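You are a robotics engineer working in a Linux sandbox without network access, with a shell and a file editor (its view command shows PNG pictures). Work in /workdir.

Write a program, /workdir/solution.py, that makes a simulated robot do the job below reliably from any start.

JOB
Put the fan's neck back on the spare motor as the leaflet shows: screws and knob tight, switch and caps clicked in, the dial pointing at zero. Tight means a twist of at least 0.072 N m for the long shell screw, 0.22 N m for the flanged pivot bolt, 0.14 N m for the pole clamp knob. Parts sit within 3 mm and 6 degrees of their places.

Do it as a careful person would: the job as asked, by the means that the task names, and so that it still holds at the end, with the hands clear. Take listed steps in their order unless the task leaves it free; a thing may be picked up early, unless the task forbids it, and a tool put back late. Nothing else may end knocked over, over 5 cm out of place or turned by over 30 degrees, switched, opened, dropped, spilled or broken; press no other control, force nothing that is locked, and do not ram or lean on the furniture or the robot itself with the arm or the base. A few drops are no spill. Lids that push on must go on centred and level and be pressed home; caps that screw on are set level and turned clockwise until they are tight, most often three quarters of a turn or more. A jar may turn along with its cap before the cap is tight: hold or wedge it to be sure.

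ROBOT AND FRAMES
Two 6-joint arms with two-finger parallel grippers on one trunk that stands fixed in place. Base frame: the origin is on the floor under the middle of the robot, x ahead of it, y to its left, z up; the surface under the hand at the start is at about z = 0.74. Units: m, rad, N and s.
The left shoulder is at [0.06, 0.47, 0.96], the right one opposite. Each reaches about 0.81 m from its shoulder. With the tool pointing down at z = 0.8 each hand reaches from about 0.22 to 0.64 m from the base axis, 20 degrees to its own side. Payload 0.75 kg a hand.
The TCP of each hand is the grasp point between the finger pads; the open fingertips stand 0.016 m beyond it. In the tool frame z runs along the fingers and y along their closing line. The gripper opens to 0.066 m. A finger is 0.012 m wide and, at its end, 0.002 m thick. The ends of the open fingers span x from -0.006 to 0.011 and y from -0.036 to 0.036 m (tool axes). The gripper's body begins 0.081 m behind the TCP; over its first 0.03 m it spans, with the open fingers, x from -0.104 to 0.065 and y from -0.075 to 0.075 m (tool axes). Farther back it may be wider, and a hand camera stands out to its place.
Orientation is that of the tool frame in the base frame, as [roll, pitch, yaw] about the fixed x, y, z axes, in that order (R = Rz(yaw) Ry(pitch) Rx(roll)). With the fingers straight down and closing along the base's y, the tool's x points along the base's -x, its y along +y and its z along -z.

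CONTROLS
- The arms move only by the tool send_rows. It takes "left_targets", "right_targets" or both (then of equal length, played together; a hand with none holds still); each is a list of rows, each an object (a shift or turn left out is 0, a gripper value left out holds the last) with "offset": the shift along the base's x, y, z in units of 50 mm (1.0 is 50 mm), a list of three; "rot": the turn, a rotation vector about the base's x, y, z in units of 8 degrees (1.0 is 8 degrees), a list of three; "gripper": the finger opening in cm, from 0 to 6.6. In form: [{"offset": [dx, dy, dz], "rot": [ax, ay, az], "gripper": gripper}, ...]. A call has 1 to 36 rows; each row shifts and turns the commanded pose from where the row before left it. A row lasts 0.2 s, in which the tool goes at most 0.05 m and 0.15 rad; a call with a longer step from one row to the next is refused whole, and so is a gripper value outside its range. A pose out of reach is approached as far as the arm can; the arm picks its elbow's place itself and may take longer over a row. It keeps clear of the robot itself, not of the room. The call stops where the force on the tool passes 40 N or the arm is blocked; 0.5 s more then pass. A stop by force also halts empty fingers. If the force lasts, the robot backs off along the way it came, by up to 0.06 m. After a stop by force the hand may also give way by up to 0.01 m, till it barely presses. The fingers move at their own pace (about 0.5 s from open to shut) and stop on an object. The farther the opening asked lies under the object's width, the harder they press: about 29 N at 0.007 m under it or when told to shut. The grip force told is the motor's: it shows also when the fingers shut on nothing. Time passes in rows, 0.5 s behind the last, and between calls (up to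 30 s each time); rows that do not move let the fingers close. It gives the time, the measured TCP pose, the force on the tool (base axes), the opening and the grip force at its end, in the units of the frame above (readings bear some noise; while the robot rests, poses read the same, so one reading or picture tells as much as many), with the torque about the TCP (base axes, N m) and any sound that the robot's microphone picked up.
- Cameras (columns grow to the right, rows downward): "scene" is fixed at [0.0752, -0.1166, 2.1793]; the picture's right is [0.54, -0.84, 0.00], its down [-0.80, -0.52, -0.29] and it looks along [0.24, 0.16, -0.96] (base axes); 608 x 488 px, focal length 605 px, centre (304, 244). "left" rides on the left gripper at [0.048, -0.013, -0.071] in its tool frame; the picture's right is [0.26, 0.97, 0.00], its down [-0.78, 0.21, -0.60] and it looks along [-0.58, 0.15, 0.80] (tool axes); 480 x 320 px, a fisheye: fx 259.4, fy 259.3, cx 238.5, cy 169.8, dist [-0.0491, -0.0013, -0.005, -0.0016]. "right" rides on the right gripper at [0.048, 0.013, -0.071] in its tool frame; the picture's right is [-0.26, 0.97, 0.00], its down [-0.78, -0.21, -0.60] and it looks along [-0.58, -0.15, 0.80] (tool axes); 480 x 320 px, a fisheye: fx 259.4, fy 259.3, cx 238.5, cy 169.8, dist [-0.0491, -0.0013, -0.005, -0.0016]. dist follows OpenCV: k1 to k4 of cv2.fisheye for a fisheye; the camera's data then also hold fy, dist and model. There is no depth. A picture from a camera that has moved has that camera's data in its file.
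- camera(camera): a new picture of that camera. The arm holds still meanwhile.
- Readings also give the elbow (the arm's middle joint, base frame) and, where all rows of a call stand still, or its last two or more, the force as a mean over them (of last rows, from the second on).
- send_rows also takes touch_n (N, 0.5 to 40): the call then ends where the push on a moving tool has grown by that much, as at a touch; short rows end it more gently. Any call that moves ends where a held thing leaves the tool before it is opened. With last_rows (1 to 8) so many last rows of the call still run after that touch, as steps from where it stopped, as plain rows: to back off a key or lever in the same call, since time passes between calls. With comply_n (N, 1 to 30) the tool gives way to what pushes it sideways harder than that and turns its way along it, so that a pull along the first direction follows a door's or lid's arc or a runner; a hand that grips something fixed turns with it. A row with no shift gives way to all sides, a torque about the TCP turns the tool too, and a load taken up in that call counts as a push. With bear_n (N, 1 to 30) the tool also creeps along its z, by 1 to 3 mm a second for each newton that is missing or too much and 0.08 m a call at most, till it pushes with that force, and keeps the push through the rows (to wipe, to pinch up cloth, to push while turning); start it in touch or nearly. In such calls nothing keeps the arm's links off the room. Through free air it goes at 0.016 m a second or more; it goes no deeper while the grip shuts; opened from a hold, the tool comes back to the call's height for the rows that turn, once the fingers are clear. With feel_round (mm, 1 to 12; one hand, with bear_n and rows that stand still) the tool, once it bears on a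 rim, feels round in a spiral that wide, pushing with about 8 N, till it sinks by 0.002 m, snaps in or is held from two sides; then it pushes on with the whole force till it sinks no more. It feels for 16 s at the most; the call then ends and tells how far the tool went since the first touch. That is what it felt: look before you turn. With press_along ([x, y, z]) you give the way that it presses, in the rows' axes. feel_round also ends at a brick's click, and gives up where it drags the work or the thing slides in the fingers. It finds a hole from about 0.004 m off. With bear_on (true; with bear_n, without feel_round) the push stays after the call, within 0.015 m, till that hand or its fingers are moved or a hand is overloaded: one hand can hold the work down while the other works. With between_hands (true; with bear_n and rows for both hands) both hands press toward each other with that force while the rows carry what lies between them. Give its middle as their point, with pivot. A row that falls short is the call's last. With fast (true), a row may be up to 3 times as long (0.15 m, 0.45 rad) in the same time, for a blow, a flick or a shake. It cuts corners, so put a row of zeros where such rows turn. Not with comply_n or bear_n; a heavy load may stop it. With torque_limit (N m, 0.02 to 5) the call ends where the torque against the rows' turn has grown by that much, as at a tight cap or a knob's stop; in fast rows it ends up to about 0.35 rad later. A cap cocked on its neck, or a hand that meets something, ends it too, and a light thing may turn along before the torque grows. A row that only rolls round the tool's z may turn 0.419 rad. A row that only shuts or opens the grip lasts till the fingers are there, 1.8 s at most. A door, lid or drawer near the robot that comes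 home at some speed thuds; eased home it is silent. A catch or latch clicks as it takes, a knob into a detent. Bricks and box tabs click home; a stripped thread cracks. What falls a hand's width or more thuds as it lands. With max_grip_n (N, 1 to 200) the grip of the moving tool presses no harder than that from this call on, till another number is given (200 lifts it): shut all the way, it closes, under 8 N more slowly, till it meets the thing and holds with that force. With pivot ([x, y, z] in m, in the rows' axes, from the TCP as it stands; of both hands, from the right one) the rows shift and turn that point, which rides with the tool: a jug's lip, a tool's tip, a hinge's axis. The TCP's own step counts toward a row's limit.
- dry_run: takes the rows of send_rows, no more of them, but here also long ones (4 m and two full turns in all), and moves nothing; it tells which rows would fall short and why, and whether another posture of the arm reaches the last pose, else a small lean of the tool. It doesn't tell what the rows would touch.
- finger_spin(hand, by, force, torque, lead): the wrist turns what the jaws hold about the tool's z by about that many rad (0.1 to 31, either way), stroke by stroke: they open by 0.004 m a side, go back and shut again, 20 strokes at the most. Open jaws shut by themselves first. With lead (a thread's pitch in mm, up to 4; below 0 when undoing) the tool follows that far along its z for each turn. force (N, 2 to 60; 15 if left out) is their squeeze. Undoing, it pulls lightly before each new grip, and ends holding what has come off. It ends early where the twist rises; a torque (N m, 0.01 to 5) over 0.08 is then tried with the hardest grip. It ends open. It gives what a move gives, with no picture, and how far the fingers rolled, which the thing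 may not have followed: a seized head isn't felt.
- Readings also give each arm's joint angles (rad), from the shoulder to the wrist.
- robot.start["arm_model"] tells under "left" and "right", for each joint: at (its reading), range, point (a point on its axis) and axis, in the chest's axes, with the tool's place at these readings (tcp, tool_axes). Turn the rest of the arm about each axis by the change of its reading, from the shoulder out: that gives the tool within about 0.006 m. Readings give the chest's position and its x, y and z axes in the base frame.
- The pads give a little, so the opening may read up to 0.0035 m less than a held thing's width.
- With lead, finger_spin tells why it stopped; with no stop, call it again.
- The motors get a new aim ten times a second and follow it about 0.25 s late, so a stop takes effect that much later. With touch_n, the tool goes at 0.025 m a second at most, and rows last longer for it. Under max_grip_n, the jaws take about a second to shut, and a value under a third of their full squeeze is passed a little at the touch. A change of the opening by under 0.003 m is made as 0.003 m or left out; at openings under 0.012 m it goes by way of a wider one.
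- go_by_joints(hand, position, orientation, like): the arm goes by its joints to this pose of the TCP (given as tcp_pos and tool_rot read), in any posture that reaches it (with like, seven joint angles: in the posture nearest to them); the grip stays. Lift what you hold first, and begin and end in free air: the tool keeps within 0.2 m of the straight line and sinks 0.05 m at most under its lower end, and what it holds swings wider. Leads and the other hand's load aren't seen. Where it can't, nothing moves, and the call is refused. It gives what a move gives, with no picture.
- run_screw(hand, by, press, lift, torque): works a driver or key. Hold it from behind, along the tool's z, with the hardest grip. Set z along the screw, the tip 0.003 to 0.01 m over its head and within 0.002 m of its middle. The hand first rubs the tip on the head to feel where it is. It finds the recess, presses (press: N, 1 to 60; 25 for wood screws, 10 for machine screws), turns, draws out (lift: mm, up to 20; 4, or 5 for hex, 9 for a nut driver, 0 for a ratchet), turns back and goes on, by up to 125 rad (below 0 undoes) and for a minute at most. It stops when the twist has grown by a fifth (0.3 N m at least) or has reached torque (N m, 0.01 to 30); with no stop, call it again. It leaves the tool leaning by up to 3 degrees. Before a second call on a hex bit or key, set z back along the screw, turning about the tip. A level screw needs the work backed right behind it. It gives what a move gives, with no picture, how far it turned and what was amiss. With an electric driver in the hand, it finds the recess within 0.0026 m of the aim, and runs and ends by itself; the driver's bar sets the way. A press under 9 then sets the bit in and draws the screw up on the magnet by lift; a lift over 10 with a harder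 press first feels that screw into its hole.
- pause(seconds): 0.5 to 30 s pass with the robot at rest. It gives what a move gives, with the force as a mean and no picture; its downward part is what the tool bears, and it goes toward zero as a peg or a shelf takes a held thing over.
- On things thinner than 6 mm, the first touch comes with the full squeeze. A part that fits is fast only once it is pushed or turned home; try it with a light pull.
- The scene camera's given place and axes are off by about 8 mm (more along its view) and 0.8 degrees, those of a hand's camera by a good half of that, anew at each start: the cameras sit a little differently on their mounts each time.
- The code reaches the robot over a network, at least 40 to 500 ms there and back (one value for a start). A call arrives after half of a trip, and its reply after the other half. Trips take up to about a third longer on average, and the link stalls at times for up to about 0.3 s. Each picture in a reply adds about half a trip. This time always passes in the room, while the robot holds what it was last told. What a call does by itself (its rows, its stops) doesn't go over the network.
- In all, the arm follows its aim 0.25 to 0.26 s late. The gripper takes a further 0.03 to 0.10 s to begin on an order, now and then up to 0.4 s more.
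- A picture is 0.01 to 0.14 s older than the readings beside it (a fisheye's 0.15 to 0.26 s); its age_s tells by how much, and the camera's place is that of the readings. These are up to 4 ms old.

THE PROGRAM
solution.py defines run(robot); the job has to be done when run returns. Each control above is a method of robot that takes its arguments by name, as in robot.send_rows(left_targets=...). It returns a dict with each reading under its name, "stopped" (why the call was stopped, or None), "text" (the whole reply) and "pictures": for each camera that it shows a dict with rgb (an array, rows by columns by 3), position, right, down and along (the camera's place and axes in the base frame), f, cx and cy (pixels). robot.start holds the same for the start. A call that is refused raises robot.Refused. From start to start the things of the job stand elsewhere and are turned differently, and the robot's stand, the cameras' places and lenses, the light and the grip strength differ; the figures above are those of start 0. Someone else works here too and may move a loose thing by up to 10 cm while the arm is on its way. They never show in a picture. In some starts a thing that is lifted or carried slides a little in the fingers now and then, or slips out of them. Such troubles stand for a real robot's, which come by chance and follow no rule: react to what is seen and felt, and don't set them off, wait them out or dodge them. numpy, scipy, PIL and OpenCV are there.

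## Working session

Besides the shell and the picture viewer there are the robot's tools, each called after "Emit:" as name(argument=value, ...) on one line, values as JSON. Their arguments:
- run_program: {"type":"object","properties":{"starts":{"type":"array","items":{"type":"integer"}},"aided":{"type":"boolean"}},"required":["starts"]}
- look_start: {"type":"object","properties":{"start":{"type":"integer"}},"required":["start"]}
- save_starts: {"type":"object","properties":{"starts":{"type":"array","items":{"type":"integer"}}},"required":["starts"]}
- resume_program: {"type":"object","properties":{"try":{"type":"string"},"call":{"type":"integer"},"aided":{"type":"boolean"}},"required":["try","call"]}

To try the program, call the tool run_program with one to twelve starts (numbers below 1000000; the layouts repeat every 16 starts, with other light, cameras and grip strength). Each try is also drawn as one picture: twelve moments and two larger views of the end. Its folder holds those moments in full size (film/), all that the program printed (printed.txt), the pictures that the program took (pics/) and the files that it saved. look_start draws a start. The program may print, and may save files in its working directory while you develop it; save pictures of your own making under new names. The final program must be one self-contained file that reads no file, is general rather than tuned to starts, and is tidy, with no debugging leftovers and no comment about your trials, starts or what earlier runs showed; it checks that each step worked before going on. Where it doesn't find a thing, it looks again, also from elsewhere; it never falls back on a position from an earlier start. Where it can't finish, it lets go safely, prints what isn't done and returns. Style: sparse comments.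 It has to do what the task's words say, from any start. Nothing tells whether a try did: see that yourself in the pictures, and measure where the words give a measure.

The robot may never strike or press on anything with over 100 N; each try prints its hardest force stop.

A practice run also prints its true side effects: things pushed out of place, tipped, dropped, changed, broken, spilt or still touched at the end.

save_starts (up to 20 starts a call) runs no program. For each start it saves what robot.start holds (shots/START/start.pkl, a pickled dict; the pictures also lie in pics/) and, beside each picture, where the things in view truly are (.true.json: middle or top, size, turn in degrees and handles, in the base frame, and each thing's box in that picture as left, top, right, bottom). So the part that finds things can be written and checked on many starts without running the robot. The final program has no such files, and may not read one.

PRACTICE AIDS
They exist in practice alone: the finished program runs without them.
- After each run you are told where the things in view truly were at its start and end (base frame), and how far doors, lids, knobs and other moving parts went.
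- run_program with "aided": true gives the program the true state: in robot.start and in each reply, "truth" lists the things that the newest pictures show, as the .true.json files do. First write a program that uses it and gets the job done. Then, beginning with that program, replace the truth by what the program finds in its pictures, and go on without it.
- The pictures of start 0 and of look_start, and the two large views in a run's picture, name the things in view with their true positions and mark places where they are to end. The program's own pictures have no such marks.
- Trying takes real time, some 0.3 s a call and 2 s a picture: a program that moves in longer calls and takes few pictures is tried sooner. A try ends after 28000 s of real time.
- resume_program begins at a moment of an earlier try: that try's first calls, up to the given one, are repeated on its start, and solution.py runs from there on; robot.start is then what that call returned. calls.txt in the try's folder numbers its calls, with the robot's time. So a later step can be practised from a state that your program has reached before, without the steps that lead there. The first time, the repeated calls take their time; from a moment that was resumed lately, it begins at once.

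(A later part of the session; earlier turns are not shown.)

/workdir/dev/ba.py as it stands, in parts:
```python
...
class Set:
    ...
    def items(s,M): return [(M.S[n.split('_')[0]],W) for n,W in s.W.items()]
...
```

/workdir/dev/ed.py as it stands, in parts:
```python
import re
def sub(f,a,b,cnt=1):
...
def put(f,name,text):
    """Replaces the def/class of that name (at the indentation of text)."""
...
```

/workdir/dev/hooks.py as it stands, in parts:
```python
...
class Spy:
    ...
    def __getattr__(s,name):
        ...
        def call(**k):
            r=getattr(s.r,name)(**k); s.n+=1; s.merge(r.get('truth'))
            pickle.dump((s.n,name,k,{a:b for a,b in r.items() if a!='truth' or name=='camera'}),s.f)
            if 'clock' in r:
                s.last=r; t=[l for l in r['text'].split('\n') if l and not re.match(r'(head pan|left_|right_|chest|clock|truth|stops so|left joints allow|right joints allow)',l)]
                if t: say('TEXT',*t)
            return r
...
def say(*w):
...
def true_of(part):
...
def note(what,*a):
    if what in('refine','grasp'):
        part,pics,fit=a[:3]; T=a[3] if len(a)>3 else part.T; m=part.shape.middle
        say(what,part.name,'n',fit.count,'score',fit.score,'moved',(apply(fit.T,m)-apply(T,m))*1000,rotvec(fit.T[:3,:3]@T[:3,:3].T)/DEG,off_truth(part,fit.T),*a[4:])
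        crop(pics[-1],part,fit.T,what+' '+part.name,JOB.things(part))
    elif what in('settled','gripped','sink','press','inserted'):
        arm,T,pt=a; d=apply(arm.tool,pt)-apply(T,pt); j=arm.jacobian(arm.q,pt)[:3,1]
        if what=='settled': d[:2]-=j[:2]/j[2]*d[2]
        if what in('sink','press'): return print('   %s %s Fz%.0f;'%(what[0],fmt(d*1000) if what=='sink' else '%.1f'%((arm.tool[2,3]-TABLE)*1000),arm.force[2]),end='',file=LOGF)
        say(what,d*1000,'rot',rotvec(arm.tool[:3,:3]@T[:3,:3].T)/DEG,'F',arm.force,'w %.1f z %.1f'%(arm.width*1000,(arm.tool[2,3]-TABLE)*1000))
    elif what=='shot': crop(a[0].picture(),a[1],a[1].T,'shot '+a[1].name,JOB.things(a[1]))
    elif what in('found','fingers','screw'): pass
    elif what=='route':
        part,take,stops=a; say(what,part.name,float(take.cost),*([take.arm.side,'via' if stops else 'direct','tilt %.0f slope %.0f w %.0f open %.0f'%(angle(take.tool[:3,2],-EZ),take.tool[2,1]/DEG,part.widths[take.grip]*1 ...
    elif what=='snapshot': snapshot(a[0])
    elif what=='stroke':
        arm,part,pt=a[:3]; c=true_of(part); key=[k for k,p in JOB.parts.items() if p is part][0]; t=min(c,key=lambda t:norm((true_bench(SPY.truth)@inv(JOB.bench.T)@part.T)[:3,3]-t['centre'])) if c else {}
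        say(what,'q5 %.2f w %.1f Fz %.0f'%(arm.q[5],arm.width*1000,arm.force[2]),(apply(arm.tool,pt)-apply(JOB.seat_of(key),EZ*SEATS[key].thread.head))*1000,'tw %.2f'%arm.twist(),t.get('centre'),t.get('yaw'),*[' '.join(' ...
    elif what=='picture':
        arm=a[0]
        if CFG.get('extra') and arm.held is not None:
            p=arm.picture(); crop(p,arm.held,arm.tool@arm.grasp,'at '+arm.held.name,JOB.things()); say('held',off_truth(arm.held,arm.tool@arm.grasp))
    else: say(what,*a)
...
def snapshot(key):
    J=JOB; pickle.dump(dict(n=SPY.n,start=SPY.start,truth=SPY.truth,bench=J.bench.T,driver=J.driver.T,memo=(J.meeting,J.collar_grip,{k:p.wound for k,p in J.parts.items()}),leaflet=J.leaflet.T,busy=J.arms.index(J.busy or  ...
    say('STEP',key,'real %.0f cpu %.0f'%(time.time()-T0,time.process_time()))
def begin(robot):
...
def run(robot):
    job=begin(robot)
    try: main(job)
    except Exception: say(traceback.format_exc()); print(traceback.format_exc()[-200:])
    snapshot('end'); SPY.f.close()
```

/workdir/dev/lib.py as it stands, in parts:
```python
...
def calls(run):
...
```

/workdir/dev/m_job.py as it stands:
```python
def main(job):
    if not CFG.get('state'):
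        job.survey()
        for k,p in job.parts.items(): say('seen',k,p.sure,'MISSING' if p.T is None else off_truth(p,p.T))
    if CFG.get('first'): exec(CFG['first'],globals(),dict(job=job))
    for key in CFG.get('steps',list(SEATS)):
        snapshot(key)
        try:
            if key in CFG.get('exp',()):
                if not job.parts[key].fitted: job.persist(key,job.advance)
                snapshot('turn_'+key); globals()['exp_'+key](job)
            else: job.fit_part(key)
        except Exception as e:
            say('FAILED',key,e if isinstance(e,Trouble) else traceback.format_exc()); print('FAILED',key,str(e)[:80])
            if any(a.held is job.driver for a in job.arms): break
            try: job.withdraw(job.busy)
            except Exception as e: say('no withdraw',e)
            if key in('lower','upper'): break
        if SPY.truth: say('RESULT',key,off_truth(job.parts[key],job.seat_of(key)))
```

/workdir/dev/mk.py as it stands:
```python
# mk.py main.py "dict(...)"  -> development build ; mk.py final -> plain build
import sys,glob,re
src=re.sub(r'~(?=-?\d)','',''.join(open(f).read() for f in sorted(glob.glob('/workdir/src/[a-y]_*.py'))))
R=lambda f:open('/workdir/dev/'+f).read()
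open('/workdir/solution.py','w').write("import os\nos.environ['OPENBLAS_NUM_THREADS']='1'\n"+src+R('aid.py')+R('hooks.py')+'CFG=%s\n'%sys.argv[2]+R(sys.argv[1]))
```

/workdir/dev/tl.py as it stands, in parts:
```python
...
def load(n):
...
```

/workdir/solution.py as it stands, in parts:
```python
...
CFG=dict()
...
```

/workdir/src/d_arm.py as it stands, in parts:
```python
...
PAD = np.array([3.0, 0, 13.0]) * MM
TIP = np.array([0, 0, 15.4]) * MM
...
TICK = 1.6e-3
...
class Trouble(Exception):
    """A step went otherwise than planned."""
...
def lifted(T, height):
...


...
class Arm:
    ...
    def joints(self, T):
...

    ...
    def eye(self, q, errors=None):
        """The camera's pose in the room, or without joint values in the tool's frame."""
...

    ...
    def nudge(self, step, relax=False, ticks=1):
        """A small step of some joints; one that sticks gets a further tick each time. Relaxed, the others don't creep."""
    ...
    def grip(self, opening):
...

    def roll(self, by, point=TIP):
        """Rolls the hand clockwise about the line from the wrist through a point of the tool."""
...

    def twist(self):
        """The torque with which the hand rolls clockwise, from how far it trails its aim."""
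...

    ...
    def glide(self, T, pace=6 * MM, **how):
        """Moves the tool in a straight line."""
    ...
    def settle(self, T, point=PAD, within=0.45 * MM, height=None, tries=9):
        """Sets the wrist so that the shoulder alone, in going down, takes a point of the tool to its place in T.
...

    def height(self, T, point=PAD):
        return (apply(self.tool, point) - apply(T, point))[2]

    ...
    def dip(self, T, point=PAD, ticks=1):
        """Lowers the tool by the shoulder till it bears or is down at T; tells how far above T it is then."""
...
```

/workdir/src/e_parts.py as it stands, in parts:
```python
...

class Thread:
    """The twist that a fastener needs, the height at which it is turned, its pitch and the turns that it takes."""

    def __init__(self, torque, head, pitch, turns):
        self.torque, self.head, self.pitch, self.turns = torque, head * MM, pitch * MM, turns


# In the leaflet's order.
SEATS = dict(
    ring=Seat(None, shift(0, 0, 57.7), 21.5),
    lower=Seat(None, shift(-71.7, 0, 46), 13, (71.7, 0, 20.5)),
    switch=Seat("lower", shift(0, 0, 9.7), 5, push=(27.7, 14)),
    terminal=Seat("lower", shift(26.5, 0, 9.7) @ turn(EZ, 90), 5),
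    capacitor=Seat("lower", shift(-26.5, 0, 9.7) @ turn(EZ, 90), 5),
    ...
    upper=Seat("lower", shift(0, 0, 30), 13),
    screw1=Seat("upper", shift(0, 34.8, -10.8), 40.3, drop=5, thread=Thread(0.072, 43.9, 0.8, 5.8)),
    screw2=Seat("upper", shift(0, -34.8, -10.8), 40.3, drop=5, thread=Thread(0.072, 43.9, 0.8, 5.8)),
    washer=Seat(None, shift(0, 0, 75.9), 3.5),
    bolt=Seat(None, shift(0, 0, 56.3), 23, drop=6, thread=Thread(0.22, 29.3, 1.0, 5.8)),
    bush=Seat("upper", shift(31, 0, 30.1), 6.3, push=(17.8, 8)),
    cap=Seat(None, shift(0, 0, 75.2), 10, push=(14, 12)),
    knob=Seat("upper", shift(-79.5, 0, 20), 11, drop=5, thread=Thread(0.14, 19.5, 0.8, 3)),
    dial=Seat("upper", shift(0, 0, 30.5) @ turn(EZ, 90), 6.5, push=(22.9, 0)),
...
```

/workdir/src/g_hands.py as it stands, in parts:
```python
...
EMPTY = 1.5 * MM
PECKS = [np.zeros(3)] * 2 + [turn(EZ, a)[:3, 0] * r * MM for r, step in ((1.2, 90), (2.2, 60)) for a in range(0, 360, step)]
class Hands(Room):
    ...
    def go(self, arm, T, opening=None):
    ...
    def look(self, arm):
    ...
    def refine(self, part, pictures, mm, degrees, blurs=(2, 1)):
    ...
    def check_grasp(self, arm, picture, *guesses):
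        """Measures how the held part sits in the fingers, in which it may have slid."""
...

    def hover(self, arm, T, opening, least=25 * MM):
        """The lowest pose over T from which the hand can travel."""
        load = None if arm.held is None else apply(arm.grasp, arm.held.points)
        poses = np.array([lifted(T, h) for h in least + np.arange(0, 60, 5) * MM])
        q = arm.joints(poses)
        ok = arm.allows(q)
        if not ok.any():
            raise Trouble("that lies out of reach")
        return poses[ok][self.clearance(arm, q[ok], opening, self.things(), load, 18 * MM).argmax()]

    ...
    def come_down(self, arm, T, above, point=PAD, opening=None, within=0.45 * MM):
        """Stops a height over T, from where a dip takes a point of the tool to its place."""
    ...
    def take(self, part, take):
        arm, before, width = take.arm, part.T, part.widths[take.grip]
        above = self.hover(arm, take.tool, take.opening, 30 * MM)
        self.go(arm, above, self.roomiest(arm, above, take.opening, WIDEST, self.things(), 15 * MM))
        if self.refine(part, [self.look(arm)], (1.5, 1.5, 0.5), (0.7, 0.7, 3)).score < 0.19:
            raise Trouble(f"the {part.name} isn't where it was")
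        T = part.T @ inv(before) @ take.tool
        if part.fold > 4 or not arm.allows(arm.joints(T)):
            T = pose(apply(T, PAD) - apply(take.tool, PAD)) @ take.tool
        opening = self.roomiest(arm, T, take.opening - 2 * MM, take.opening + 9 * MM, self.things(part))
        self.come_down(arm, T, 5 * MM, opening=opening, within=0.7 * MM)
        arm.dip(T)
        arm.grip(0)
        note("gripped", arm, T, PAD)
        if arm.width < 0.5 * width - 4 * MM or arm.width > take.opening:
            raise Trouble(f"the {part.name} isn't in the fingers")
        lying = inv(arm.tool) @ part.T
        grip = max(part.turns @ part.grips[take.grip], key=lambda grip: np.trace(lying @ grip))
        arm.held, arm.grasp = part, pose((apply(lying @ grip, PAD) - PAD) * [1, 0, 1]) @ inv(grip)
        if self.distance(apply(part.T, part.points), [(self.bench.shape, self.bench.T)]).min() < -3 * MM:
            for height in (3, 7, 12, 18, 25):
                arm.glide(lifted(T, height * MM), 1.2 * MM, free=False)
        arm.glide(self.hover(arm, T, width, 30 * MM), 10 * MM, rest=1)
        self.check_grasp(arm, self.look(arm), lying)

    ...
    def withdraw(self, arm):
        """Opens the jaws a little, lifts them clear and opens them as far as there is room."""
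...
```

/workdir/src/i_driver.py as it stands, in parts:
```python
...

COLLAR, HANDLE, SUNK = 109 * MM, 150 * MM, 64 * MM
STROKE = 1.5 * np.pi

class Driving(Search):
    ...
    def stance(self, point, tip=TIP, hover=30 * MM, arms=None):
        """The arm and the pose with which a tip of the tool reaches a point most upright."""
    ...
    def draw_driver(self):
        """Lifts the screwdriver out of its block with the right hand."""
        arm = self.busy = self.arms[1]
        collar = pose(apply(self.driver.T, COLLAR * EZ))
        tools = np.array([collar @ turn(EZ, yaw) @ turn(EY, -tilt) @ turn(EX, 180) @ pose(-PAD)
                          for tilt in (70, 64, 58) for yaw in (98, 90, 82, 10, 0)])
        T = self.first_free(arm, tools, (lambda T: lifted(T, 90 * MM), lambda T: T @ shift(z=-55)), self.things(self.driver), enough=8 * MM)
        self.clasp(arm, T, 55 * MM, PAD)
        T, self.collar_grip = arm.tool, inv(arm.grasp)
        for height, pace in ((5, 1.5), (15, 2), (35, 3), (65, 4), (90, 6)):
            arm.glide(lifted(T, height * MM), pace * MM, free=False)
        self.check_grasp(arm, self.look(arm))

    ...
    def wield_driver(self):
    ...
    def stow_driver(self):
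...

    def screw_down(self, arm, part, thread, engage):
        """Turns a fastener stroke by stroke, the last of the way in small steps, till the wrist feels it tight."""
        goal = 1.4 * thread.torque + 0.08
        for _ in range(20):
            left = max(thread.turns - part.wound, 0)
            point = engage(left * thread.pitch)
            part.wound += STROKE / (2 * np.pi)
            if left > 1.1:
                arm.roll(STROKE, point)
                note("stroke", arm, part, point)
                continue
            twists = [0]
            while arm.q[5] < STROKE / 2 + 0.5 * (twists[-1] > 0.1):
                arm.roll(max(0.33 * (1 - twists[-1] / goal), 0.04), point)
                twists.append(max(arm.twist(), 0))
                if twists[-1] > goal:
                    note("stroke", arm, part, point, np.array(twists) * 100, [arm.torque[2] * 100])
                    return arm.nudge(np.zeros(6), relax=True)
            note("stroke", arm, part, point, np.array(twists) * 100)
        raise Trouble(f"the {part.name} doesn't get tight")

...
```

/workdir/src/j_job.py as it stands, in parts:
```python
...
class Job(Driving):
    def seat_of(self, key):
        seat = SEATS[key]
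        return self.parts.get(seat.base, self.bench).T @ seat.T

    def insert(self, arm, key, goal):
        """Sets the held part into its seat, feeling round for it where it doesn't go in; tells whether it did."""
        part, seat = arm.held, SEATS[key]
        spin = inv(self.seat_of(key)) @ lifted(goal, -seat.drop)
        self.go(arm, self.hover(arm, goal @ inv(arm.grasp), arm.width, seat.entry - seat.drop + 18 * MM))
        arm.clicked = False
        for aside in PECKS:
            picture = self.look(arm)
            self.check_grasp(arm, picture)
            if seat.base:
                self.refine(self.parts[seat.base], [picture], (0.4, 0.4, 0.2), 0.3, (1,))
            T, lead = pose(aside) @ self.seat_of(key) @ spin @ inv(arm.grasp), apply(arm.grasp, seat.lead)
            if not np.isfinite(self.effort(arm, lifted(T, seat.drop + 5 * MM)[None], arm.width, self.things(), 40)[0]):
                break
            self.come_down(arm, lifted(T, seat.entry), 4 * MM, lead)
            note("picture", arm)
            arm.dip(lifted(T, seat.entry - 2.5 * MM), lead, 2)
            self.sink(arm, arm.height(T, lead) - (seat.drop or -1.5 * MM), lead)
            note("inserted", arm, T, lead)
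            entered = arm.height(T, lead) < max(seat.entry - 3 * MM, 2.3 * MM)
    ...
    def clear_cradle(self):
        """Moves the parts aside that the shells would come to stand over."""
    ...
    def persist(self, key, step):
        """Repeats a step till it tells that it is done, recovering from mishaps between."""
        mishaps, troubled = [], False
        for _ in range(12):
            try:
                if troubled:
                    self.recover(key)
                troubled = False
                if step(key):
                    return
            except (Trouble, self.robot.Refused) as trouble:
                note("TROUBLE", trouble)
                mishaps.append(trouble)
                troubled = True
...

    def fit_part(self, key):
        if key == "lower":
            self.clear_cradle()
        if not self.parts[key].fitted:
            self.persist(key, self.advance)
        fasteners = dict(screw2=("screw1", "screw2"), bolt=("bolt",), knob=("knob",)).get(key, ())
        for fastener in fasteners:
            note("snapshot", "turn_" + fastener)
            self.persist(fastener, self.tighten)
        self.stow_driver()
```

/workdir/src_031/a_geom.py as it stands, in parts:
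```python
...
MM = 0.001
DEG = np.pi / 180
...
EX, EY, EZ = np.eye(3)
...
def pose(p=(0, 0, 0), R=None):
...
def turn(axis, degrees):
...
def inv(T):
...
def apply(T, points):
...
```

```bash
cd /workdir; for s in 66 68; do echo == $s; sed -n '/STEP turn_screw1/,$p' runs/032_start$s/log.txt | sed 's/.*Fz-\?[0-9]*;//' | grep -v "grasp\|settled" | cut -c1-190 | head -42; done
```

```text
== 66
421 544s STEP turn_screw1 real 567 cpu 55
426 554s refine screwdriver n 252 score 0.68 moved -1.7,0.7,0.9 0.4,-0.3,-1.3 est-true 0.2,-2.3,0.9 tilt 0/86 yaw 11/83.0
429 557s gripped 0.1,-0.4,0.1 rot -0.2,-0.0,0.0 F -1.6,0.2,0.5 w 25.3 z 117.7
441 576s refine screwdriver n 334 score 0.58 moved 1.2,-1.4,-2.7 -0.2,-0.2,-2.1 est-true 3.3,-3.6,-0.0 tilt 2/86 yaw 35/97.0
443 580s gripped 0.1,0.1,0.0 rot -0.1,-0.1,0.0 F -3.8,7.2,1.5 w 29.5 z 215.9
464 605s stroke q5 -2.34 w 29.5 Fz 10 2.2,0.2,4.6 tw -0.03 [0.438, 0.267, 0.832] -90.00 -1 0 151
465 608s stroke q5 2.36 w 29.5 Fz 9 -0.7,-2.0,3.3 tw 0.07 [0.439, 0.267, 0.832] 53.00
478 622s stroke q5 -2.35 w 28.2 Fz 9 1.5,-0.2,4.2 tw 0.00 [0.438, 0.266, 0.832] 53.00 -3 -1 146
479 625s stroke q5 2.35 w 28.2 Fz 5 -0.7,-1.2,2.3 tw 0.11 [0.439, 0.266, 0.831] -93.00
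489 635s stroke q5 -2.35 w 28.2 Fz 12 2.2,-0.2,4.6 tw -0.03 [0.439, 0.267, 0.831] -93.00 -3 -1 146
490 639s stroke q5 2.35 w 28.2 Fz 7 2.9,-1.8,3.9 tw 0.07 [0.439, 0.267, 0.831] -93.00
495 645s stroke q5 -2.36 w 28.2 Fz 10 1.7,-0.5,4.4 tw -0.02 [0.439, 0.266, 0.831] -93.00 -6 -1 145
496 649s stroke q5 2.34 w 28.2 Fz 3 0.9,-0.2,2.2 tw 0.07 [0.438, 0.266, 0.831] -95.00
502 656s stroke q5 -2.37 w 28.2 Fz 8 1.1,-1.4,4.6 tw 0.01 [0.438, 0.266, 0.831] -95.00 -10 -1 145
503 659s stroke q5 2.33 w 27.9 Fz 4 0.8,0.3,1.7 tw 0.07 [0.438, 0.266, 0.831] -115.00
515 671s stroke q5 -2.37 w 27.1 Fz 11 0.4,0.3,3.2 tw 0.00 [0.438, 0.267, 0.831] -115.00 -13 0 142
516 675s stroke q5 2.33 w 26.8 Fz 11 -0.3,0.1,0.0 tw 0.07 [0.438, 0.267, 0.831] 152.00
523 683s stroke q5 -2.37 w 26.8 Fz 9 1.9,-1.4,3.8 tw -0.02 [0.439, 0.266, 0.831] 152.00 -15 0 141
524 686s stroke q5 2.32 w 26.8 Fz 5 0.3,-0.8,1.9 tw 0.09 [0.439, 0.266, 0.831] 93.00
542 703s stroke q5 -2.37 w 26.8 Fz 10 1.0,-2.1,1.1 tw -0.03 [0.439, 0.267, 0.831] 93.00 -17 0 140
566 722s stroke q5 2.39 w 26.6 Fz 9 1.6,-0.7,-1.3 tw 0.05 [0.439, 0.266, 0.83] -164.00 0 10 7 13 12 15 9 8 14 10 10 6 9 3 2 5 7 4 2 6 3 7 6 5 5
573 730s stroke q5 -2.38 w 26.6 Fz 9 1.9,-1.6,3.6 tw -0.01 [0.438, 0.267, 0.83] -165.00 -20 0 139
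598 750s stroke q5 2.50 w 26.6 Fz 3 0.1,-4.2,0.2 tw 0.07 [0.438, 0.267, 0.83] 144.00 0 4 1 7 5 9 8 4 6 3 6 6 4 9 8 10 15 15 9 11 8 14 6 9 8 7
603 756s stroke q5 -2.39 w 26.6 Fz 10 1.3,-1.3,3.3 tw 0.02 [0.438, 0.267, 0.83] 144.00 -27 1 137
625 773s stroke q5 2.37 w 26.6 Fz 4 0.7,0.1,0.4 tw 0.09 [0.438, 0.267, 0.83] 84.00 0 8 10 4 8 7 3 12 7 10 3 4 6 5 5 6 6 5 7 2 6 10 9
635 784s stroke q5 -2.40 w 26.6 Fz 9 -0.1,-0.6,1.4 tw 0.01 [0.439, 0.266, 0.83] 84.00 -30 2 136
647 793s stroke q5 -0.89 w 26.6 Fz 7 -2.6,-1.8,-1.3 tw 0.19 [0.439, 0.266, 0.83] 20.00 0 6 12 12 15 12 10 17 17 12 14 9 19 11
649 796s STEP turn_screw2 real 1055 cpu 58
667 814s stroke q5 -2.40 w 26.6 Fz 9 0.9,-1.4,5.8 tw 0.01 [0.439, 0.194, 0.832] -134.00 -34 2 135
668 818s stroke q5 2.30 w 26.6 Fz 5 2.5,-0.1,2.5 tw 0.19 [0.437, 0.196, 0.832] 17.00
677 827s stroke q5 -2.41 w 26.6 Fz 9 -0.9,-2.9,2.7 tw -0.00 [0.438, 0.196, 0.832] 16.00 -42 2 132
678 831s stroke q5 2.29 w 26.6 Fz 6 3.6,0.0,2.1 tw 0.17 [0.437, 0.196, 0.831] 125.00
687 840s stroke q5 -2.42 w 26.6 Fz 11 0.0,-2.7,2.5 tw 0.02 [0.437, 0.196, 0.831] 125.00 -48 2 129
688 844s stroke q5 2.29 w 26.6 Fz 6 3.8,0.3,1.2 tw 0.10 [0.437, 0.197, 0.831] -85.00
702 857s stroke q5 -2.42 w 26.6 Fz 12 -1.3,-3.1,1.8 tw 0.02 [0.437, 0.197, 0.831] -85.00 -53 2 127
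703 861s stroke q5 2.29 w 26.6 Fz 8 5.0,0.6,-1.1 tw 0.20 [0.437, 0.196, 0.83] 15.00
712 870s stroke q5 -2.42 w 26.4 Fz 0 -1.6,1.9,-5.4 tw 0.01 [0.438, 0.194, 0.83] 14.00 -49 2 128
713 874s stroke q5 2.30 w 26.6 Fz 7 4.5,8.4,-3.8 tw 0.03 [0.437, 0.196, 0.83] 20.00
724 886s stroke q5 -2.42 w 26.6 Fz 10 0.1,-2.9,1.1 tw 0.01 [0.437, 0.197, 0.83] 21.00 -54 2 126
725 889s stroke q5 2.29 w 26.4 Fz 4 0.7,0.4,1.2 tw 0.10 [0.437, 0.196, 0.83] -105.00
737 901s stroke q5 -2.42 w 26.4 Fz 10 0.6,-2.8,0.4 tw -0.01 [0.437, 0.196, 0.83] -104.00 -54 2 125
738 904s stroke q5 2.28 w 26.6 Fz 3 5.1,3.4,-3.8 tw 0.18 [0.437, 0.196, 0.83] -136.00
== 68
426 578s STEP turn_screw1 real 580 cpu 55
431 587s refine screwdriver n 256 score 0.56 moved -1.6,0.5,1.1 0.8,-0.2,-0.8 est-true 0.2,-2.6,1.2 tilt 1/86 yaw 9/83.0
435 592s gripped -0.2,0.7,-0.0 rot -0.1,0.1,0.1 F -15.0,-7.9,5.2 w 25.4 z 117.7
447 611s refine screwdriver n 316 score 0.57 moved 1.0,-1.1,-1.4 -0.8,0.5,0.6 est-true 3.0,-3.9,0.2 tilt 1/86 yaw 36/99.0
454 618s gripped 0.4,-0.0,-0.9 rot -0.0,-0.0,0.2 F -1.3,2.2,0.1 w 29.4 z 213.3
477 645s stroke q5 -2.35 w 29.4 Fz 9 0.1,-1.0,5.1 tw 0.02 [0.438, 0.366, 0.832] -75.00 -1 -1 149
478 649s stroke q5 2.36 w 29.4 Fz 5 1.1,1.3,1.2 tw 0.10 [0.438, 0.366, 0.832] 32.00
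488 659s stroke q5 -2.35 w 29.4 Fz 10 0.3,-0.3,4.7 tw -0.01 [0.438, 0.366, 0.832] 32.00 -2 0 149
489 662s stroke q5 2.35 w 29.4 Fz 6 -0.8,0.2,0.3 tw 0.09 [0.437, 0.365, 0.831] -153.00
497 671s stroke q5 -2.35 w 29.4 Fz 12 1.5,-0.3,4.2 tw -0.02 [0.437, 0.366, 0.831] -153.00 -3 1 149
498 674s stroke q5 2.35 w 29.4 Fz 10 0.5,-0.9,3.0 tw 0.06 [0.437, 0.366, 0.831] 86.00
503 681s stroke q5 -2.36 w 29.4 Fz 8 0.8,-0.8,3.2 tw 0.01 [0.438, 0.365, 0.831] 86.00 -6 0 149
504 684s stroke q5 2.34 w 29.4 Fz 6 1.6,-1.4,3.4 tw 0.08 [0.437, 0.365, 0.831] 53.00
524 702s stroke q5 -2.35 w 29.4 Fz 10 2.9,-0.9,3.1 tw -0.04 [0.437, 0.366, 0.831] 53.00 -12 0 148
525 706s stroke q5 2.34 w 28.9 Fz 4 3.6,-0.9,-4.3 tw 0.09 [0.437, 0.366, 0.831] 75.00
541 720s stroke q5 -2.37 w 28.9 Fz 10 2.7,-1.1,1.4 tw 0.01 [0.438, 0.367, 0.831] 75.00 -15 5 147
542 724s stroke q5 2.33 w 28.6 Fz 8 1.3,-0.8,-1.4 tw 0.04 [0.439, 0.366, 0.83] -154.00
548 731s stroke q5 -2.36 w 28.4 Fz 10 1.0,-0.1,2.9 tw -0.05 [0.438, 0.366, 0.83] -153.00 -16 4 145
549 734s stroke q5 2.33 w 28.4 Fz 10 3.1,0.1,2.6 tw 0.06 [0.438, 0.366, 0.83] 160.00
561 746s stroke q5 -2.37 w 28.4 Fz 8 2.1,-1.1,-1.0 tw -0.01 [0.438, 0.368, 0.83] 159.00 -20 4 144
569 752s stroke q5 -1.15 w 28.4 Fz 8 -3.0,-4.3,-3.0 tw 0.18 [0.44, 0.369, 0.829] 103.00 0 6 8 7 15 11 13 18 18 18
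571 755s STEP turn_screw2 real 882 cpu 58
588 772s stroke q5 -2.38 w 28.4 Fz 10 1.2,-2.8,5.5 tw 0.01 [0.438, 0.296, 0.832] -52.00 -33 8 141
589 776s stroke q5 2.31 w 28.4 Fz 3 -2.9,-2.0,-0.9 tw 0.10 [0.438, 0.296, 0.832] -104.00
609 794s stroke q5 -2.39 w 28.1 Fz 10 -0.3,-1.7,2.2 tw -0.03 [0.437, 0.295, 0.832] -105.00 -36 7 140
610 797s stroke q5 2.30 w 28.4 Fz 6 1.9,3.3,1.2 tw 0.14 [0.437, 0.295, 0.831] 21.00
628 814s stroke q5 -2.40 w 27.3 Fz 8 0.0,-1.8,1.2 tw 0.01 [0.437, 0.296, 0.831] 20.00 -37 4 137
629 817s stroke q5 2.29 w 27.3 Fz 6 4.8,2.4,0.3 tw 0.14 [0.437, 0.296, 0.831] 111.00
642 830s stroke q5 -2.40 w 26.2 Fz 9 -0.9,-1.7,1.0 tw 0.01 [0.437, 0.295, 0.831] 110.00 -34 2 132
643 833s stroke q5 2.29 w 26.2 Fz 7 3.9,2.2,0.3 tw 0.12 [0.437, 0.296, 0.83] -159.00
653 844s stroke q5 -2.40 w 26.2 Fz 8 0.0,0.4,1.1 tw 0.03 [0.437, 0.296, 0.83] -158.00 -38 2 131
654 847s stroke q5 2.29 w 26.2 Fz 7 2.2,1.9,0.3 tw 0.08 [0.437, 0.296, 0.83] -32.00
669 861s stroke q5 -2.41 w 26.2 Fz 8 0.6,-1.4,-0.2 tw 0.01 [0.437, 0.296, 0.83] -32.00 -41 2 130
670 865s stroke q5 2.27 w 26.2 Fz 10 4.3,1.9,-1.4 tw 0.09 [0.437, 0.296, 0.829] 112.00
683 877s stroke q5 -2.42 w 26.2 Fz 10 1.1,-3.8,-2.5 tw 0.01 [0.437, 0.296, 0.829] 111.00 -46 2 128
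684 881s stroke q5 2.26 w 26.2 Fz 6 5.6,1.6,-2.4 tw 0.12 [0.436, 0.295, 0.828] -128.00
693 891s stroke q5 -2.43 w 25.9 Fz 8 -0.0,-1.4,-1.5 tw 0.01 [0.437, 0.296, 0.829] -129.00 -53 2 125
698 895s stroke q5 -1.48 w 25.9 Fz 8 -3.2,-2.8,-2.7 tw 0.22 [0.437, 0.296, 0.829] -142.00 0 17 2 9 10 22 18
706 907s refine screwdriver n 0 score 0.00 moved 0.0,0.0,0.0 0.0,0.0,0.0 est-true -8.6,-10.3,1.4 tilt 3/88 yaw 36/71.0
706 907s FAILED screw2 the screwdriver isn't where it was
706 907s STEP end real 1182 cpu 60
```

```bash
cd /workdir; F(){ sed 's/.*Fz-\?[0-9]*;//' | cut -c1-170; }; echo == 64; sed -n '/STEP screw2/,/STEP washer/p' runs/032_start64/log.txt | F | head -24; sed -n '/STEP turn_bolt/,$p' runs/032_start64/log.txt | F | grep -v "grasp\|settled" | sed -n '1,9p'; echo ...;  sed -n '/STEP turn_bolt/,$p' runs/032_start64/log.txt | tail -9 | cut -c1-420; for s in 67 77; do echo == $s; sed -n '/STEP turn_screw1/,$p' runs/032_start$s/log.txt | F | sed -n '8,15p'; done; grep -c TROUBLE runs/032_*/log.txt; cd dev; python - <<'E'
from lib import *
for s in (64,65,66,67,68,77):
    f=open(f'/workdir/runs/032_start{s}/calls.pkl','rb'); v=[]
    for i in range(400):
        r=pickle.load(f)[3]
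        if 'clock' in r: v.append((r['left_finger_force'],r['right_finger_force']))
    print(s,np.percentile(v,99,axis=0))
E
```

```text
== 64
527 814s STEP screw2 real 816 cpu 61
527 814s route right shell screw 2.67 right direct tilt 30 slope 0 w 8 open 15
532 826s refine right shell screw n 94 score 0.38 moved 0.8,-0.0,0.1 -0.1,0.2,0.0 est-true 1.0,-0.0,0.0 tilt 0/0 yaw -0/-90.0
535 830s settled 0.4,0.3,5.2 rot 0.4,-0.3,0.1 F 2.2,2.4,-1.2 w 24.1 z 64.4
541 836s gripped 0.4,0.6,-1.4 rot 0.2,-0.1,-0.2 F -11.6,-10.7,4.1 w 7.8 z 57.9
548 846s grasp right shell screw n 102 score 0.42 moved -0.3,-0.1,-0.5 2.2,-4.3,0.0 est-true 0.5,0.1,0.5 tilt 5/4 yaw 0/-90.0 0.42 0.43
552 854s settled -1.4,-0.3,10.5 rot 0.8,0.1,-0.1 F -1.0,-0.7,3.2 w 7.8 z 65.0
552 854s refused it found no way there; nothing moved
553 856s refused it found no way there; nothing moved
554 857s refused it found no way there; nothing moved
555 858s refused it found no way there; nothing moved
556 859s refused it found no way there; nothing moved
557 860s refused it found no way there; nothing moved
558 861s refused it found no way there; nothing moved
559 862s refused it found no way there; nothing moved
560 864s refused it found no way there; nothing moved
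561 865s refused it found no way there; nothing moved
562 866s refused it found no way there; nothing moved
563 867s refused it found no way there; nothing moved
564 868s refused it found no way there; nothing moved
565 870s refused it found no way there; nothing moved
568 874s TEXT heard: thud, thud, thud, thud
570 876s refine right shell screw n 47 score 0.02 moved -0.9,1.3,-0.0 -0.0,-0.0,-0.4 est-true -189.9,-160.1,-88.5 tilt 87/0 yaw -149/-136.0
570 876s TROUBLE the right shell screw doesn't lie as it was set down
1371 2614s STEP turn_bolt real 2305 cpu 238
1376 2624s refine screwdriver n 256 score 0.65 moved -1.3,0.5,0.5 0.7,-0.1,-0.3 est-true 0.5,-2.5,0.6 tilt 1/86 yaw 12/83.0
1384 2633s gripped -0.9,0.3,-3.5 rot -0.2,0.3,-0.1 F 12.0,1.1,-1.8 w 25.3 z 113.7
1388 2642s TEXT stopped in row 9 (right hand): the force on the tool passed its limit at 40 N (the readings are from after the stop); the commanded pose is now the measur
1389 2643s TROUBLE the right arm was stopped
1391 2646s TEXT stopped in row 3 (right hand): the force on the tool passed its limit at 40 N (the readings are from after the stop); the commanded pose is now the measur
1392 2647s TROUBLE the right arm was stopped
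1394 2650s TEXT stopped in row 3 (right hand): the force on the tool passed its limit at 40 N (the readings are from after the stop); the commanded pose is now the measur
1395 2651s TROUBLE the right arm was stopped
...
1392 2647s TROUBLE the right arm was stopped
1394 2650s TEXT stopped in row 3 (right hand): the force on the tool passed its limit at 40 N (the readings are from after the stop); the commanded pose is now the measured one
1395 2651s TROUBLE the right arm was stopped
1397 2653s TEXT stopped in row 3 (right hand): the force on the tool passed its limit at 40 N (the readings are from after the stop); the commanded pose is now the measured one
1398 2654s TROUBLE the right arm was stopped
1400 2657s TEXT stopped in row 3 (right hand): the force on the tool passed its limit at 40 N (the readings are from after the stop); the commanded pose is now the measured one
1401 2658s TROUBLE the right arm was stopped
1401 2658s FAILED bolt the right arm was stopped
1401 2658s STEP end real 2345 cpu 239
== 67
526 785s grasp screwdriver n 458 score 0.58 moved 0.1,0.1,-0.8 0.0,0.0,0.8 est-true 2.9,-4.0,0.2 tilt 1/86 yaw 37/106.0 0.58 0.58
531 798s grasp screwdriver n 458 score 0.57 moved -0.1,-0.0,0.0 0.0,0.1,0.4 est-true -1.1,5.3,1.1 tilt 0/86 yaw -161/-79.0 0.57 0.58
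533 801s settled -0.2,0.5,2.2 rot -0.2,-0.4,-0.2 F -2.3,0.9,-2.8 w 29.6 z 267.0
538 806s stroke q5 -2.44 w 29.6 Fz 9 0.8,-1.1,5.6 tw 0.02 [0.388, 0.316, 0.832] -76.00 -1 1 151
539 809s stroke q5 2.27 w 29.6 Fz 8 1.2,0.1,3.6 tw 0.06 [0.388, 0.316, 0.832] 98.00
542 814s grasp screwdriver n 419 score 0.28 moved -1.1,2.4,0.9 1.8,0.8,-0.2 est-true -1.1,7.8,-6.5 tilt 2/87 yaw -166/-76.0 0.28 0.29
545 817s settled 0.2,-0.0,3.5 rot -0.3,-0.5,-0.1 F 4.4,-2.8,-2.5 w 27.2 z 266.8
555 826s stroke q5 -2.45 w 27.2 Fz 8 -2.9,1.4,-2.4 tw -0.00 [0.388, 0.316, 0.832] 98.00 -7 1 150
== 77
490 722s grasp screwdriver n 436 score 0.48 moved -0.0,0.3,1.1 0.2,-0.0,0.1 est-true 2.5,-3.6,0.7 tilt 1/87 yaw 36/127.0 0.48 0.48
495 735s grasp screwdriver n 428 score 0.59 moved -0.1,-0.0,-0.1 -0.1,0.0,0.2 est-true 1.2,5.0,0.7 tilt 1/86 yaw 176/-84.0 0.59 0.59
500 740s settled 0.4,-0.1,2.8 rot -0.3,-0.2,-0.3 F 3.7,-3.1,-1.9 w 29.4 z 266.0
503 743s stroke q5 -2.44 w 29.4 Fz 10 0.1,0.2,4.1 tw 0.02 [0.438, 0.066, 0.832] -47.00 -1 0 150
504 747s stroke q5 2.26 w 29.4 Fz -4 -1.7,-0.9,3.3 tw 0.08 [0.438, 0.066, 0.832] 91.00
507 751s grasp screwdriver n 430 score 0.53 moved -0.1,-0.1,0.0 -0.2,0.1,0.0 est-true 0.5,4.5,0.9 tilt 1/86 yaw 170/-93.0 0.53 0.53
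512 757s settled -0.0,-0.4,3.7 rot -0.4,-0.5,-0.4 F -1.1,1.2,-3.0 w 29.4 z 266.3
515 759s stroke q5 -2.44 w 29.4 Fz 10 0.8,0.3,3.5 tw 0.01 [0.439, 0.066, 0.832] 90.00 -1 1 150
runs/032_start64/log.txt:11
runs/032_start65/log.txt:8
runs/032_start66/log.txt:0
runs/032_start67/log.txt:6
runs/032_start68/log.txt:0
runs/032_start77/log.txt:5
64 [33.56 33.26]
65 [26.5  26.26]
66 [29.8  0.2]
67 [31.66 29.86]
68 [26.56 26.16]
77 [33.5 33.5]
```

```bash
cd /workdir/dev; export OMP_NUM_THREADS=1 OPENBLAS_NUM_THREADS=1; cat s9.py; python s9.py 032_start64 1382 1393 | cut -c1-220; python - <<'E'
from lib import *
for s in ('020_start17','024_start52','011_start17'):
    f=open(f'/workdir/runs/{s}/calls.pkl','rb'); v=[]
    for i in range(150):
        r=pickle.load(f)[3]
        if 'clock' in r: v.append((r['left_finger_force'],r['right_finger_force']))
    print(s,np.percentile(v,99,axis=0))
E
ls ../runs/032_start64/film | tail -5; du -sh ../runs; df -h /workdir | tail -1
```

```text
# s9.py run a b : per call tip position rel. bench, joints, force
from lib import *
job,P=world(sys.argv[1]); a,b=map(int,sys.argv[2:4]); q0=None
for n,name,k,r in calls(sys.argv[1]):
    if a<=n<=b and 'clock' in r:
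        arm=job.arms['right_targets' in k or k.get('hand')=='right']; arm.read(r); q0=arm.q if q0 is None else q0
        print(n,name[:2],'%.0f'%r['clock'],(apply(inv(job.bench.T)@arm.tool,TIP)*1e3).round(1),((arm.q-q0)*1e3).round().astype(int),'F',arm.force.round().astype(int),'Tz %.2f w %.1f'%(arm.torque[2],arm.width*1e3),r['stopped'] or '')
1382 go 2631 [   8.4 -355.7  107.4] [0 0 0 0 0 0] F [16  1 -8] Tz -0.06 w 45.7 
1383 go 2632 [   8.2 -355.7  108.4] [ 0 -3  2  0  0 -2] F [14  1 -8] Tz -0.12 w 45.7 
1384 se 2633 [   8.4 -356.2  108.4] [-1 -3  2  0  0  0] F [12  1 -2] Tz -0.23 w 25.3 
1385 se 2635 [   8.4 -356.1  108.8] [-1 -5  5  2 -2 -2] F [18  3 -3] Tz 0.22 w 25.3 
1386 se 2637 [   8.1 -357.7  114.3] [ -3 -22  11  -7  -2  28] F [ 16   2 -11] Tz -0.28 w 26.8 
1387 se 2640 [   7.6 -357.5  115.4] [ -1 -28  11 -16  -5  54] F [ 22   7 -28] Tz -0.33 w 25.3 
1388 se 2642 [   8.  -358.   115.1] [ -1 -33  16 -19 -14  79] F [-2  1  0] Tz 0.14 w 25.2 stopped in row 9 (right hand): the force on the tool passed its limit at 40 N (the readings are from after the stop); the commande
1389 go 2643 [   8.6 -358.   115.5] [ -1 -33  14 -19 -14  79] F [-5 -1  4] Tz 0.18 w 25.2 
1390 se 2644 [   8.1 -358.3  115.9] [  0 -40  19 -26 -21  87] F [ 25   6 -18] Tz 0.07 w 25.3 
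1391 se 2646 [   8.7 -358.3  116.6] [  0 -42  19 -26 -23  96] F [-2  2  0] Tz 0.08 w 25.3 stopped in row 3 (right hand): the force on the tool passed its limit at 40 N (the readings are from after the stop); the commande
1392 go 2647 [   8.5 -358.3  115.6] [  0 -40  19 -26 -23  96] F [-2  1  0] Tz 0.15 w 25.3 
1393 se 2648 [   8.  -358.2  116.2] [  2 -47  23 -33 -30 108] F [ 26   7 -20] Tz 0.02 w 25.3 
020_start17 [33.86 33.33]
07_1114s.png
08_1378s.png
09_1799s.png
10_2222s.png
11_2658s.png
2.2G	../runs
/dev/vda        252G  3.7G   78G   5% /Traceback (most recent call last):
  File "<stdin>", line 5, in <module>
EOFError: Ran out of input
```

View /workdir/runs/032_start64/film.png

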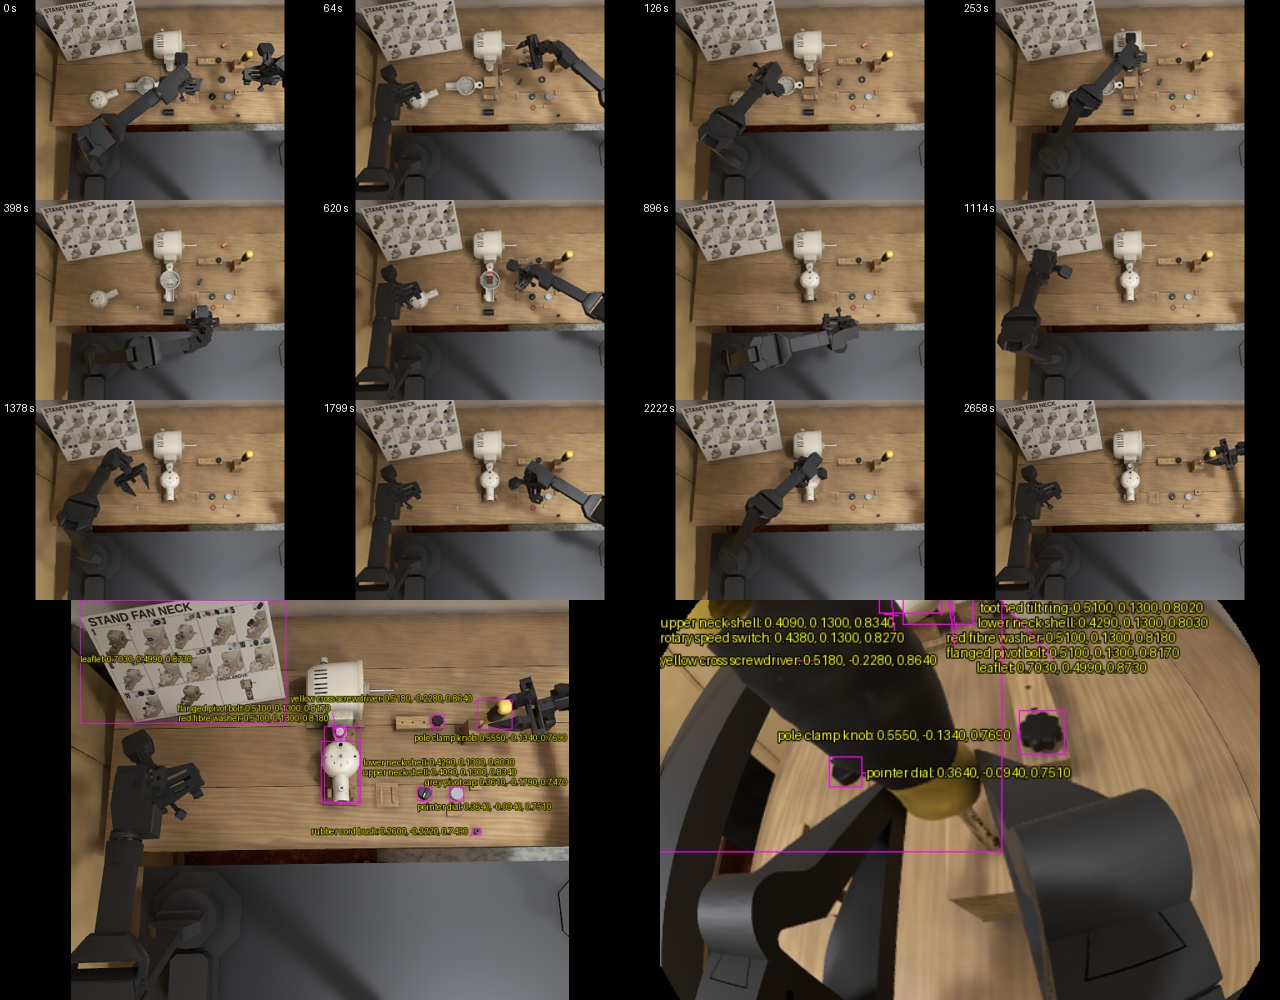

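```bash
cd /workdir/dev; export OMP_NUM_THREADS=1 OPENBLAS_NUM_THREADS=1; python - <<'E'
from ed import *
put('i','screw_down','')
put('i','drive','''
    def wind(self, arm, point, end, goal):
        """Rolls the hand on in small steps; tells whether its twist reached a goal before the roll's end."""
        twists = [0]
        while arm.q[5] < end + 0.3 * (twists[-1] > 0.5 * goal):
            arm.roll(max(0.3 * (1 - max(twists[-1] - FREE_TWIST, 0) / goal), 0.03) if twists[-1] < goal else 0.01, point)
            twists.append(arm.twist())
            if min(twists[-2:]) > goal or arm.width < EMPTY:
                break
        note("stroke", arm, point, np.array(twists) * 100, [arm.torque[2] * 100])
        return min(twists[-2:]) > goal

    def drive(self, key):
        """Tightens a screw with the screwdriver."""
        arm, seat = self.wield_driver(), SEATS[key]
        for aside in PECKS[:8]:
            head, tip = apply(self.seat_of(key), EZ * seat.thread.head), arm.grasp[:3, 3]
            T = self.stance(head, EZ * tip[2], 12 * MM, [arm])[1] @ turn(EZ, -70)
            self.go(arm, lifted(pose(head - apply(T, tip)) @ T, 12 * MM))
            self.check_seat(arm, key)
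            head, tip = apply(self.seat_of(key), EZ * seat.thread.head), arm.grasp[:3, 3]
            T = pose(head + aside - apply(T, tip)) @ T
            self.come_down(arm, T, 3 * MM, tip, within=0.5 * MM)
            arm.nudge(np.eye(6)[2] * 1e-6)
            arm.dip(lifted(T, -7 * MM), tip, 2)
            note("stroke", arm, tip, tip * 1e3)
            note("shot", arm, self.parts[key])
            tight = self.wind(arm, tip, 1.2, 1.4 * seat.thread.torque + 2 * FREE_TWIST)
            note("shot", arm, self.parts[key])
            arm.nudge(np.zeros(6), relax=True)
            arm.glide(lifted(arm.tool, 12 * MM), free=False)
            if tight:
                return True
        raise Trouble(f"the {self.parts[key].name} doesn't get tight")
''')
put('i','twirl','''
    def twirl(self, key):
        """Runs a fastener in with the fingers, stroke by stroke, till it is snug; a knob gets tight that way."""
        part, thread = self.parts[key], SEATS[key].thread
        arm, T = self.stance(apply(self.seat_of(key), EZ * thread.level), hover=22 * MM)
        T, opening = T @ turn(EZ, -STROKE / 2 / DEG), thread.width + 8.5 * MM
        self.go(arm, lifted(T, 22 * MM), opening)
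        self.check_seat(arm, key)
        T = pose(apply(self.seat_of(key), EZ * thread.level) - apply(T, TIP)) @ T
        part.T = self.seat_of(key)
        for stroke in range(14):
            left = thread.turns - part.wound
            gap = max(left, 0) * thread.pitch
            if stroke:
                arm.grip(opening)
                arm.roll(-STROKE / 2 - arm.q[5])
            else:
                self.come_down(arm, lifted(T, gap * thread.follow), 1 * MM, TIP, opening, 1.5 * MM)
            arm.settle(lifted(T, gap * thread.follow), TIP, 1.1 * MM, 0.6 * MM + 0.4 * gap * (1 - thread.follow))
            arm.nudge(np.zeros(6), relax=True)
            arm.grip(0)
            note("stroke", arm, TIP)
            part.wound += STROKE / (2 * np.pi)
            if left > 1.1:
                arm.roll(STROKE)
            elif self.wind(arm, TIP, STROKE / 2, 2 * FREE_TWIST + 1.4 * thread.torque * (not thread.head)) or thread.head and left < -0.5:
                arm.nudge(np.zeros(6), relax=True)
                self.withdraw(arm)
                return True
        raise Trouble(f"the {part.name} doesn't get tight")
''')
sub('i','STROKE = 1.5 * np.pi','STROKE, FREE_TWIST = 5.3, 0.045')
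sub('i','150 * MM, 64','153 * MM, 64')
sub('i','''        T, self.collar_grip = arm.tool, inv(arm.grasp)
        for height, pace in ((5, 1.5), (15, 2), (35, 3), (65, 4), (90, 6)):
            arm.glide(lifted(T, height * MM), pace * MM, free=False)
''','''        T, self.collar_grip = arm.tool, inv(arm.grasp)
        arm.draw_out(SUNK - 10 * MM, 6 * MM)
        arm.glide(lifted(T, 90 * MM), free=False)
''')
sub('d','''    def height(''','''    def draw_out(self, height, step):
        """Lifts a thing out of a narrow hole, each joint aiming only a little ahead, so that it doesn't wedge."""
        T = self.tool
        for _ in range(40):
            risen = max(self.height(T), 0)
            if risen > height:
                return
            way = self.joints(lifted(T, 1.2 * risen + step)) - self.q
            self.nudge(way * (np.abs(way) > TICK), relax=True)
            note("sink", self, T, PAD)
        raise Trouble("it sticks in its hole")

    def height(''')
sub('g','''            for height in (3, 7, 12, 18, 25):
                arm.glide(lifted(T, height * MM), 1.2 * MM, free=False)
''','''            arm.draw_out(18 * MM, 3 * MM)
''')
put('j','seat_of','')
sub('g','''    def hover(''','''    def seat_of(self, key):
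        seat = SEATS[key]
        return self.parts.get(seat.base, self.bench).T @ seat.T

    def check_seat(self, arm, key):
        """Measures afresh what the hand holds and the shell that bears a part's seat."""
        picture = self.look(arm)
        if arm.held is not None:
            self.check_grasp(arm, picture)
        if SEATS[key].base:
            self.refine(self.parts[SEATS[key].base], [picture], (0.4, 0.7, 0.2), 0.3)

    def hover(''')
sub('j','''            picture = self.look(arm)
            self.check_grasp(arm, picture)
            if seat.base:
                self.refine(self.parts[seat.base], [picture], (0.4, 0.4, 0.2), 0.3, (1,))
''','''            self.check_seat(arm, key)
''')
put('j','tighten','')
put('j','fit_part','''
    def fit_part(self, key):
        if key == "lower":
            self.clear_cradle()
        if not self.parts[key].fitted:
            self.persist(key, self.advance)
        if SEATS[key].thread:
            note("snapshot", "turn_" + key)
            self.persist(key, self.twirl)
        for fastener in dict(screw2=("screw1", "screw2"), bolt=("bolt",)).get(key, ()):
            note("snapshot", "drive_" + fastener)
            self.persist(fastener, self.drive)
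        self.stow_driver()
''')
sub('j','''        mishaps, troubled = [], False
''','''        mishaps, troubled = [], False
        note("key", key)
''')
put('e','Thread','''
class Thread:
    """The twist that a fastener needs, its pitch and turns, the height of its recess if any, and where the fingertips hold it.

    They follow its advance by a share.
    """

    def __init__(self, torque, pitch, turns, head, level, width, follow):
        self.torque, self.turns, self.follow = torque, turns, follow
        self.pitch, self.head, self.level, self.width = np.array([pitch, head, level, width]) * MM
''')
sub('e','Thread(0.072, 43.9, 0.8, 5.8)','Thread(0.072, 0.8, 5.8, 43.9, 42.6, 8.2, 0.5)',0)
sub('e','Thread(0.22, 29.3, 1.0, 5.8)','Thread(0.22, 1.0, 5.8, 29.3, 27.2, 9.2, 1)')
sub('e','Thread(0.14, 19.5, 0.8, 3)','Thread(0.14, 0.8, 3, 0, 19.5, 31, 0.5)')
sub('dev/hooks.py','''arm,part,pt=a[:3]; c=true_of(part); key=[k for k,p in JOB.parts.items() if p is part][0];''','''arm,pt=a[:2]; a=(0,*a); key=CFG['key']; part=JOB.parts[key]; c=true_of(part);''')
sub('dev/hooks.py',"    elif what=='snapshot'","    elif what=='key': CFG['key']=a[0]\n    elif what=='snapshot'")
sub('dev/hooks.py',"            r=getattr(s.r,name)(**k);","            if time.time()-T0>CFG.get('limit',2400) or s.n-CFG.get('mark',s.n)>CFG.get('calls',260): raise SystemExit('limit')\n            r=getattr(s.r,name)(**k);")
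sub('dev/hooks.py',"    say('STEP',key,","    CFG['mark']=SPY.n; say('STEP',key,")
sub('dev/hooks.py',"    except Exception: say(traceback","    except (Exception,SystemExit): say(traceback")
open('m_job.py','a').write('''def exp_screw2(job):
    if job.arms[0].held is None:
        for k in('screw1','screw2'): job.persist(k,job.twirl); snapshot('twirled')
        job.wield_driver(); snapshot('wield')
    for k in('screw1','screw2'): job.persist(k,job.drive)
    snapshot('stow'); job.stow_driver()
''')
E
python mk.py m_job.py "dict(steps=['screw2'],exp=['screw2'],state=('032_start68','turn_screw1'))"
```

```text
(no output)
```

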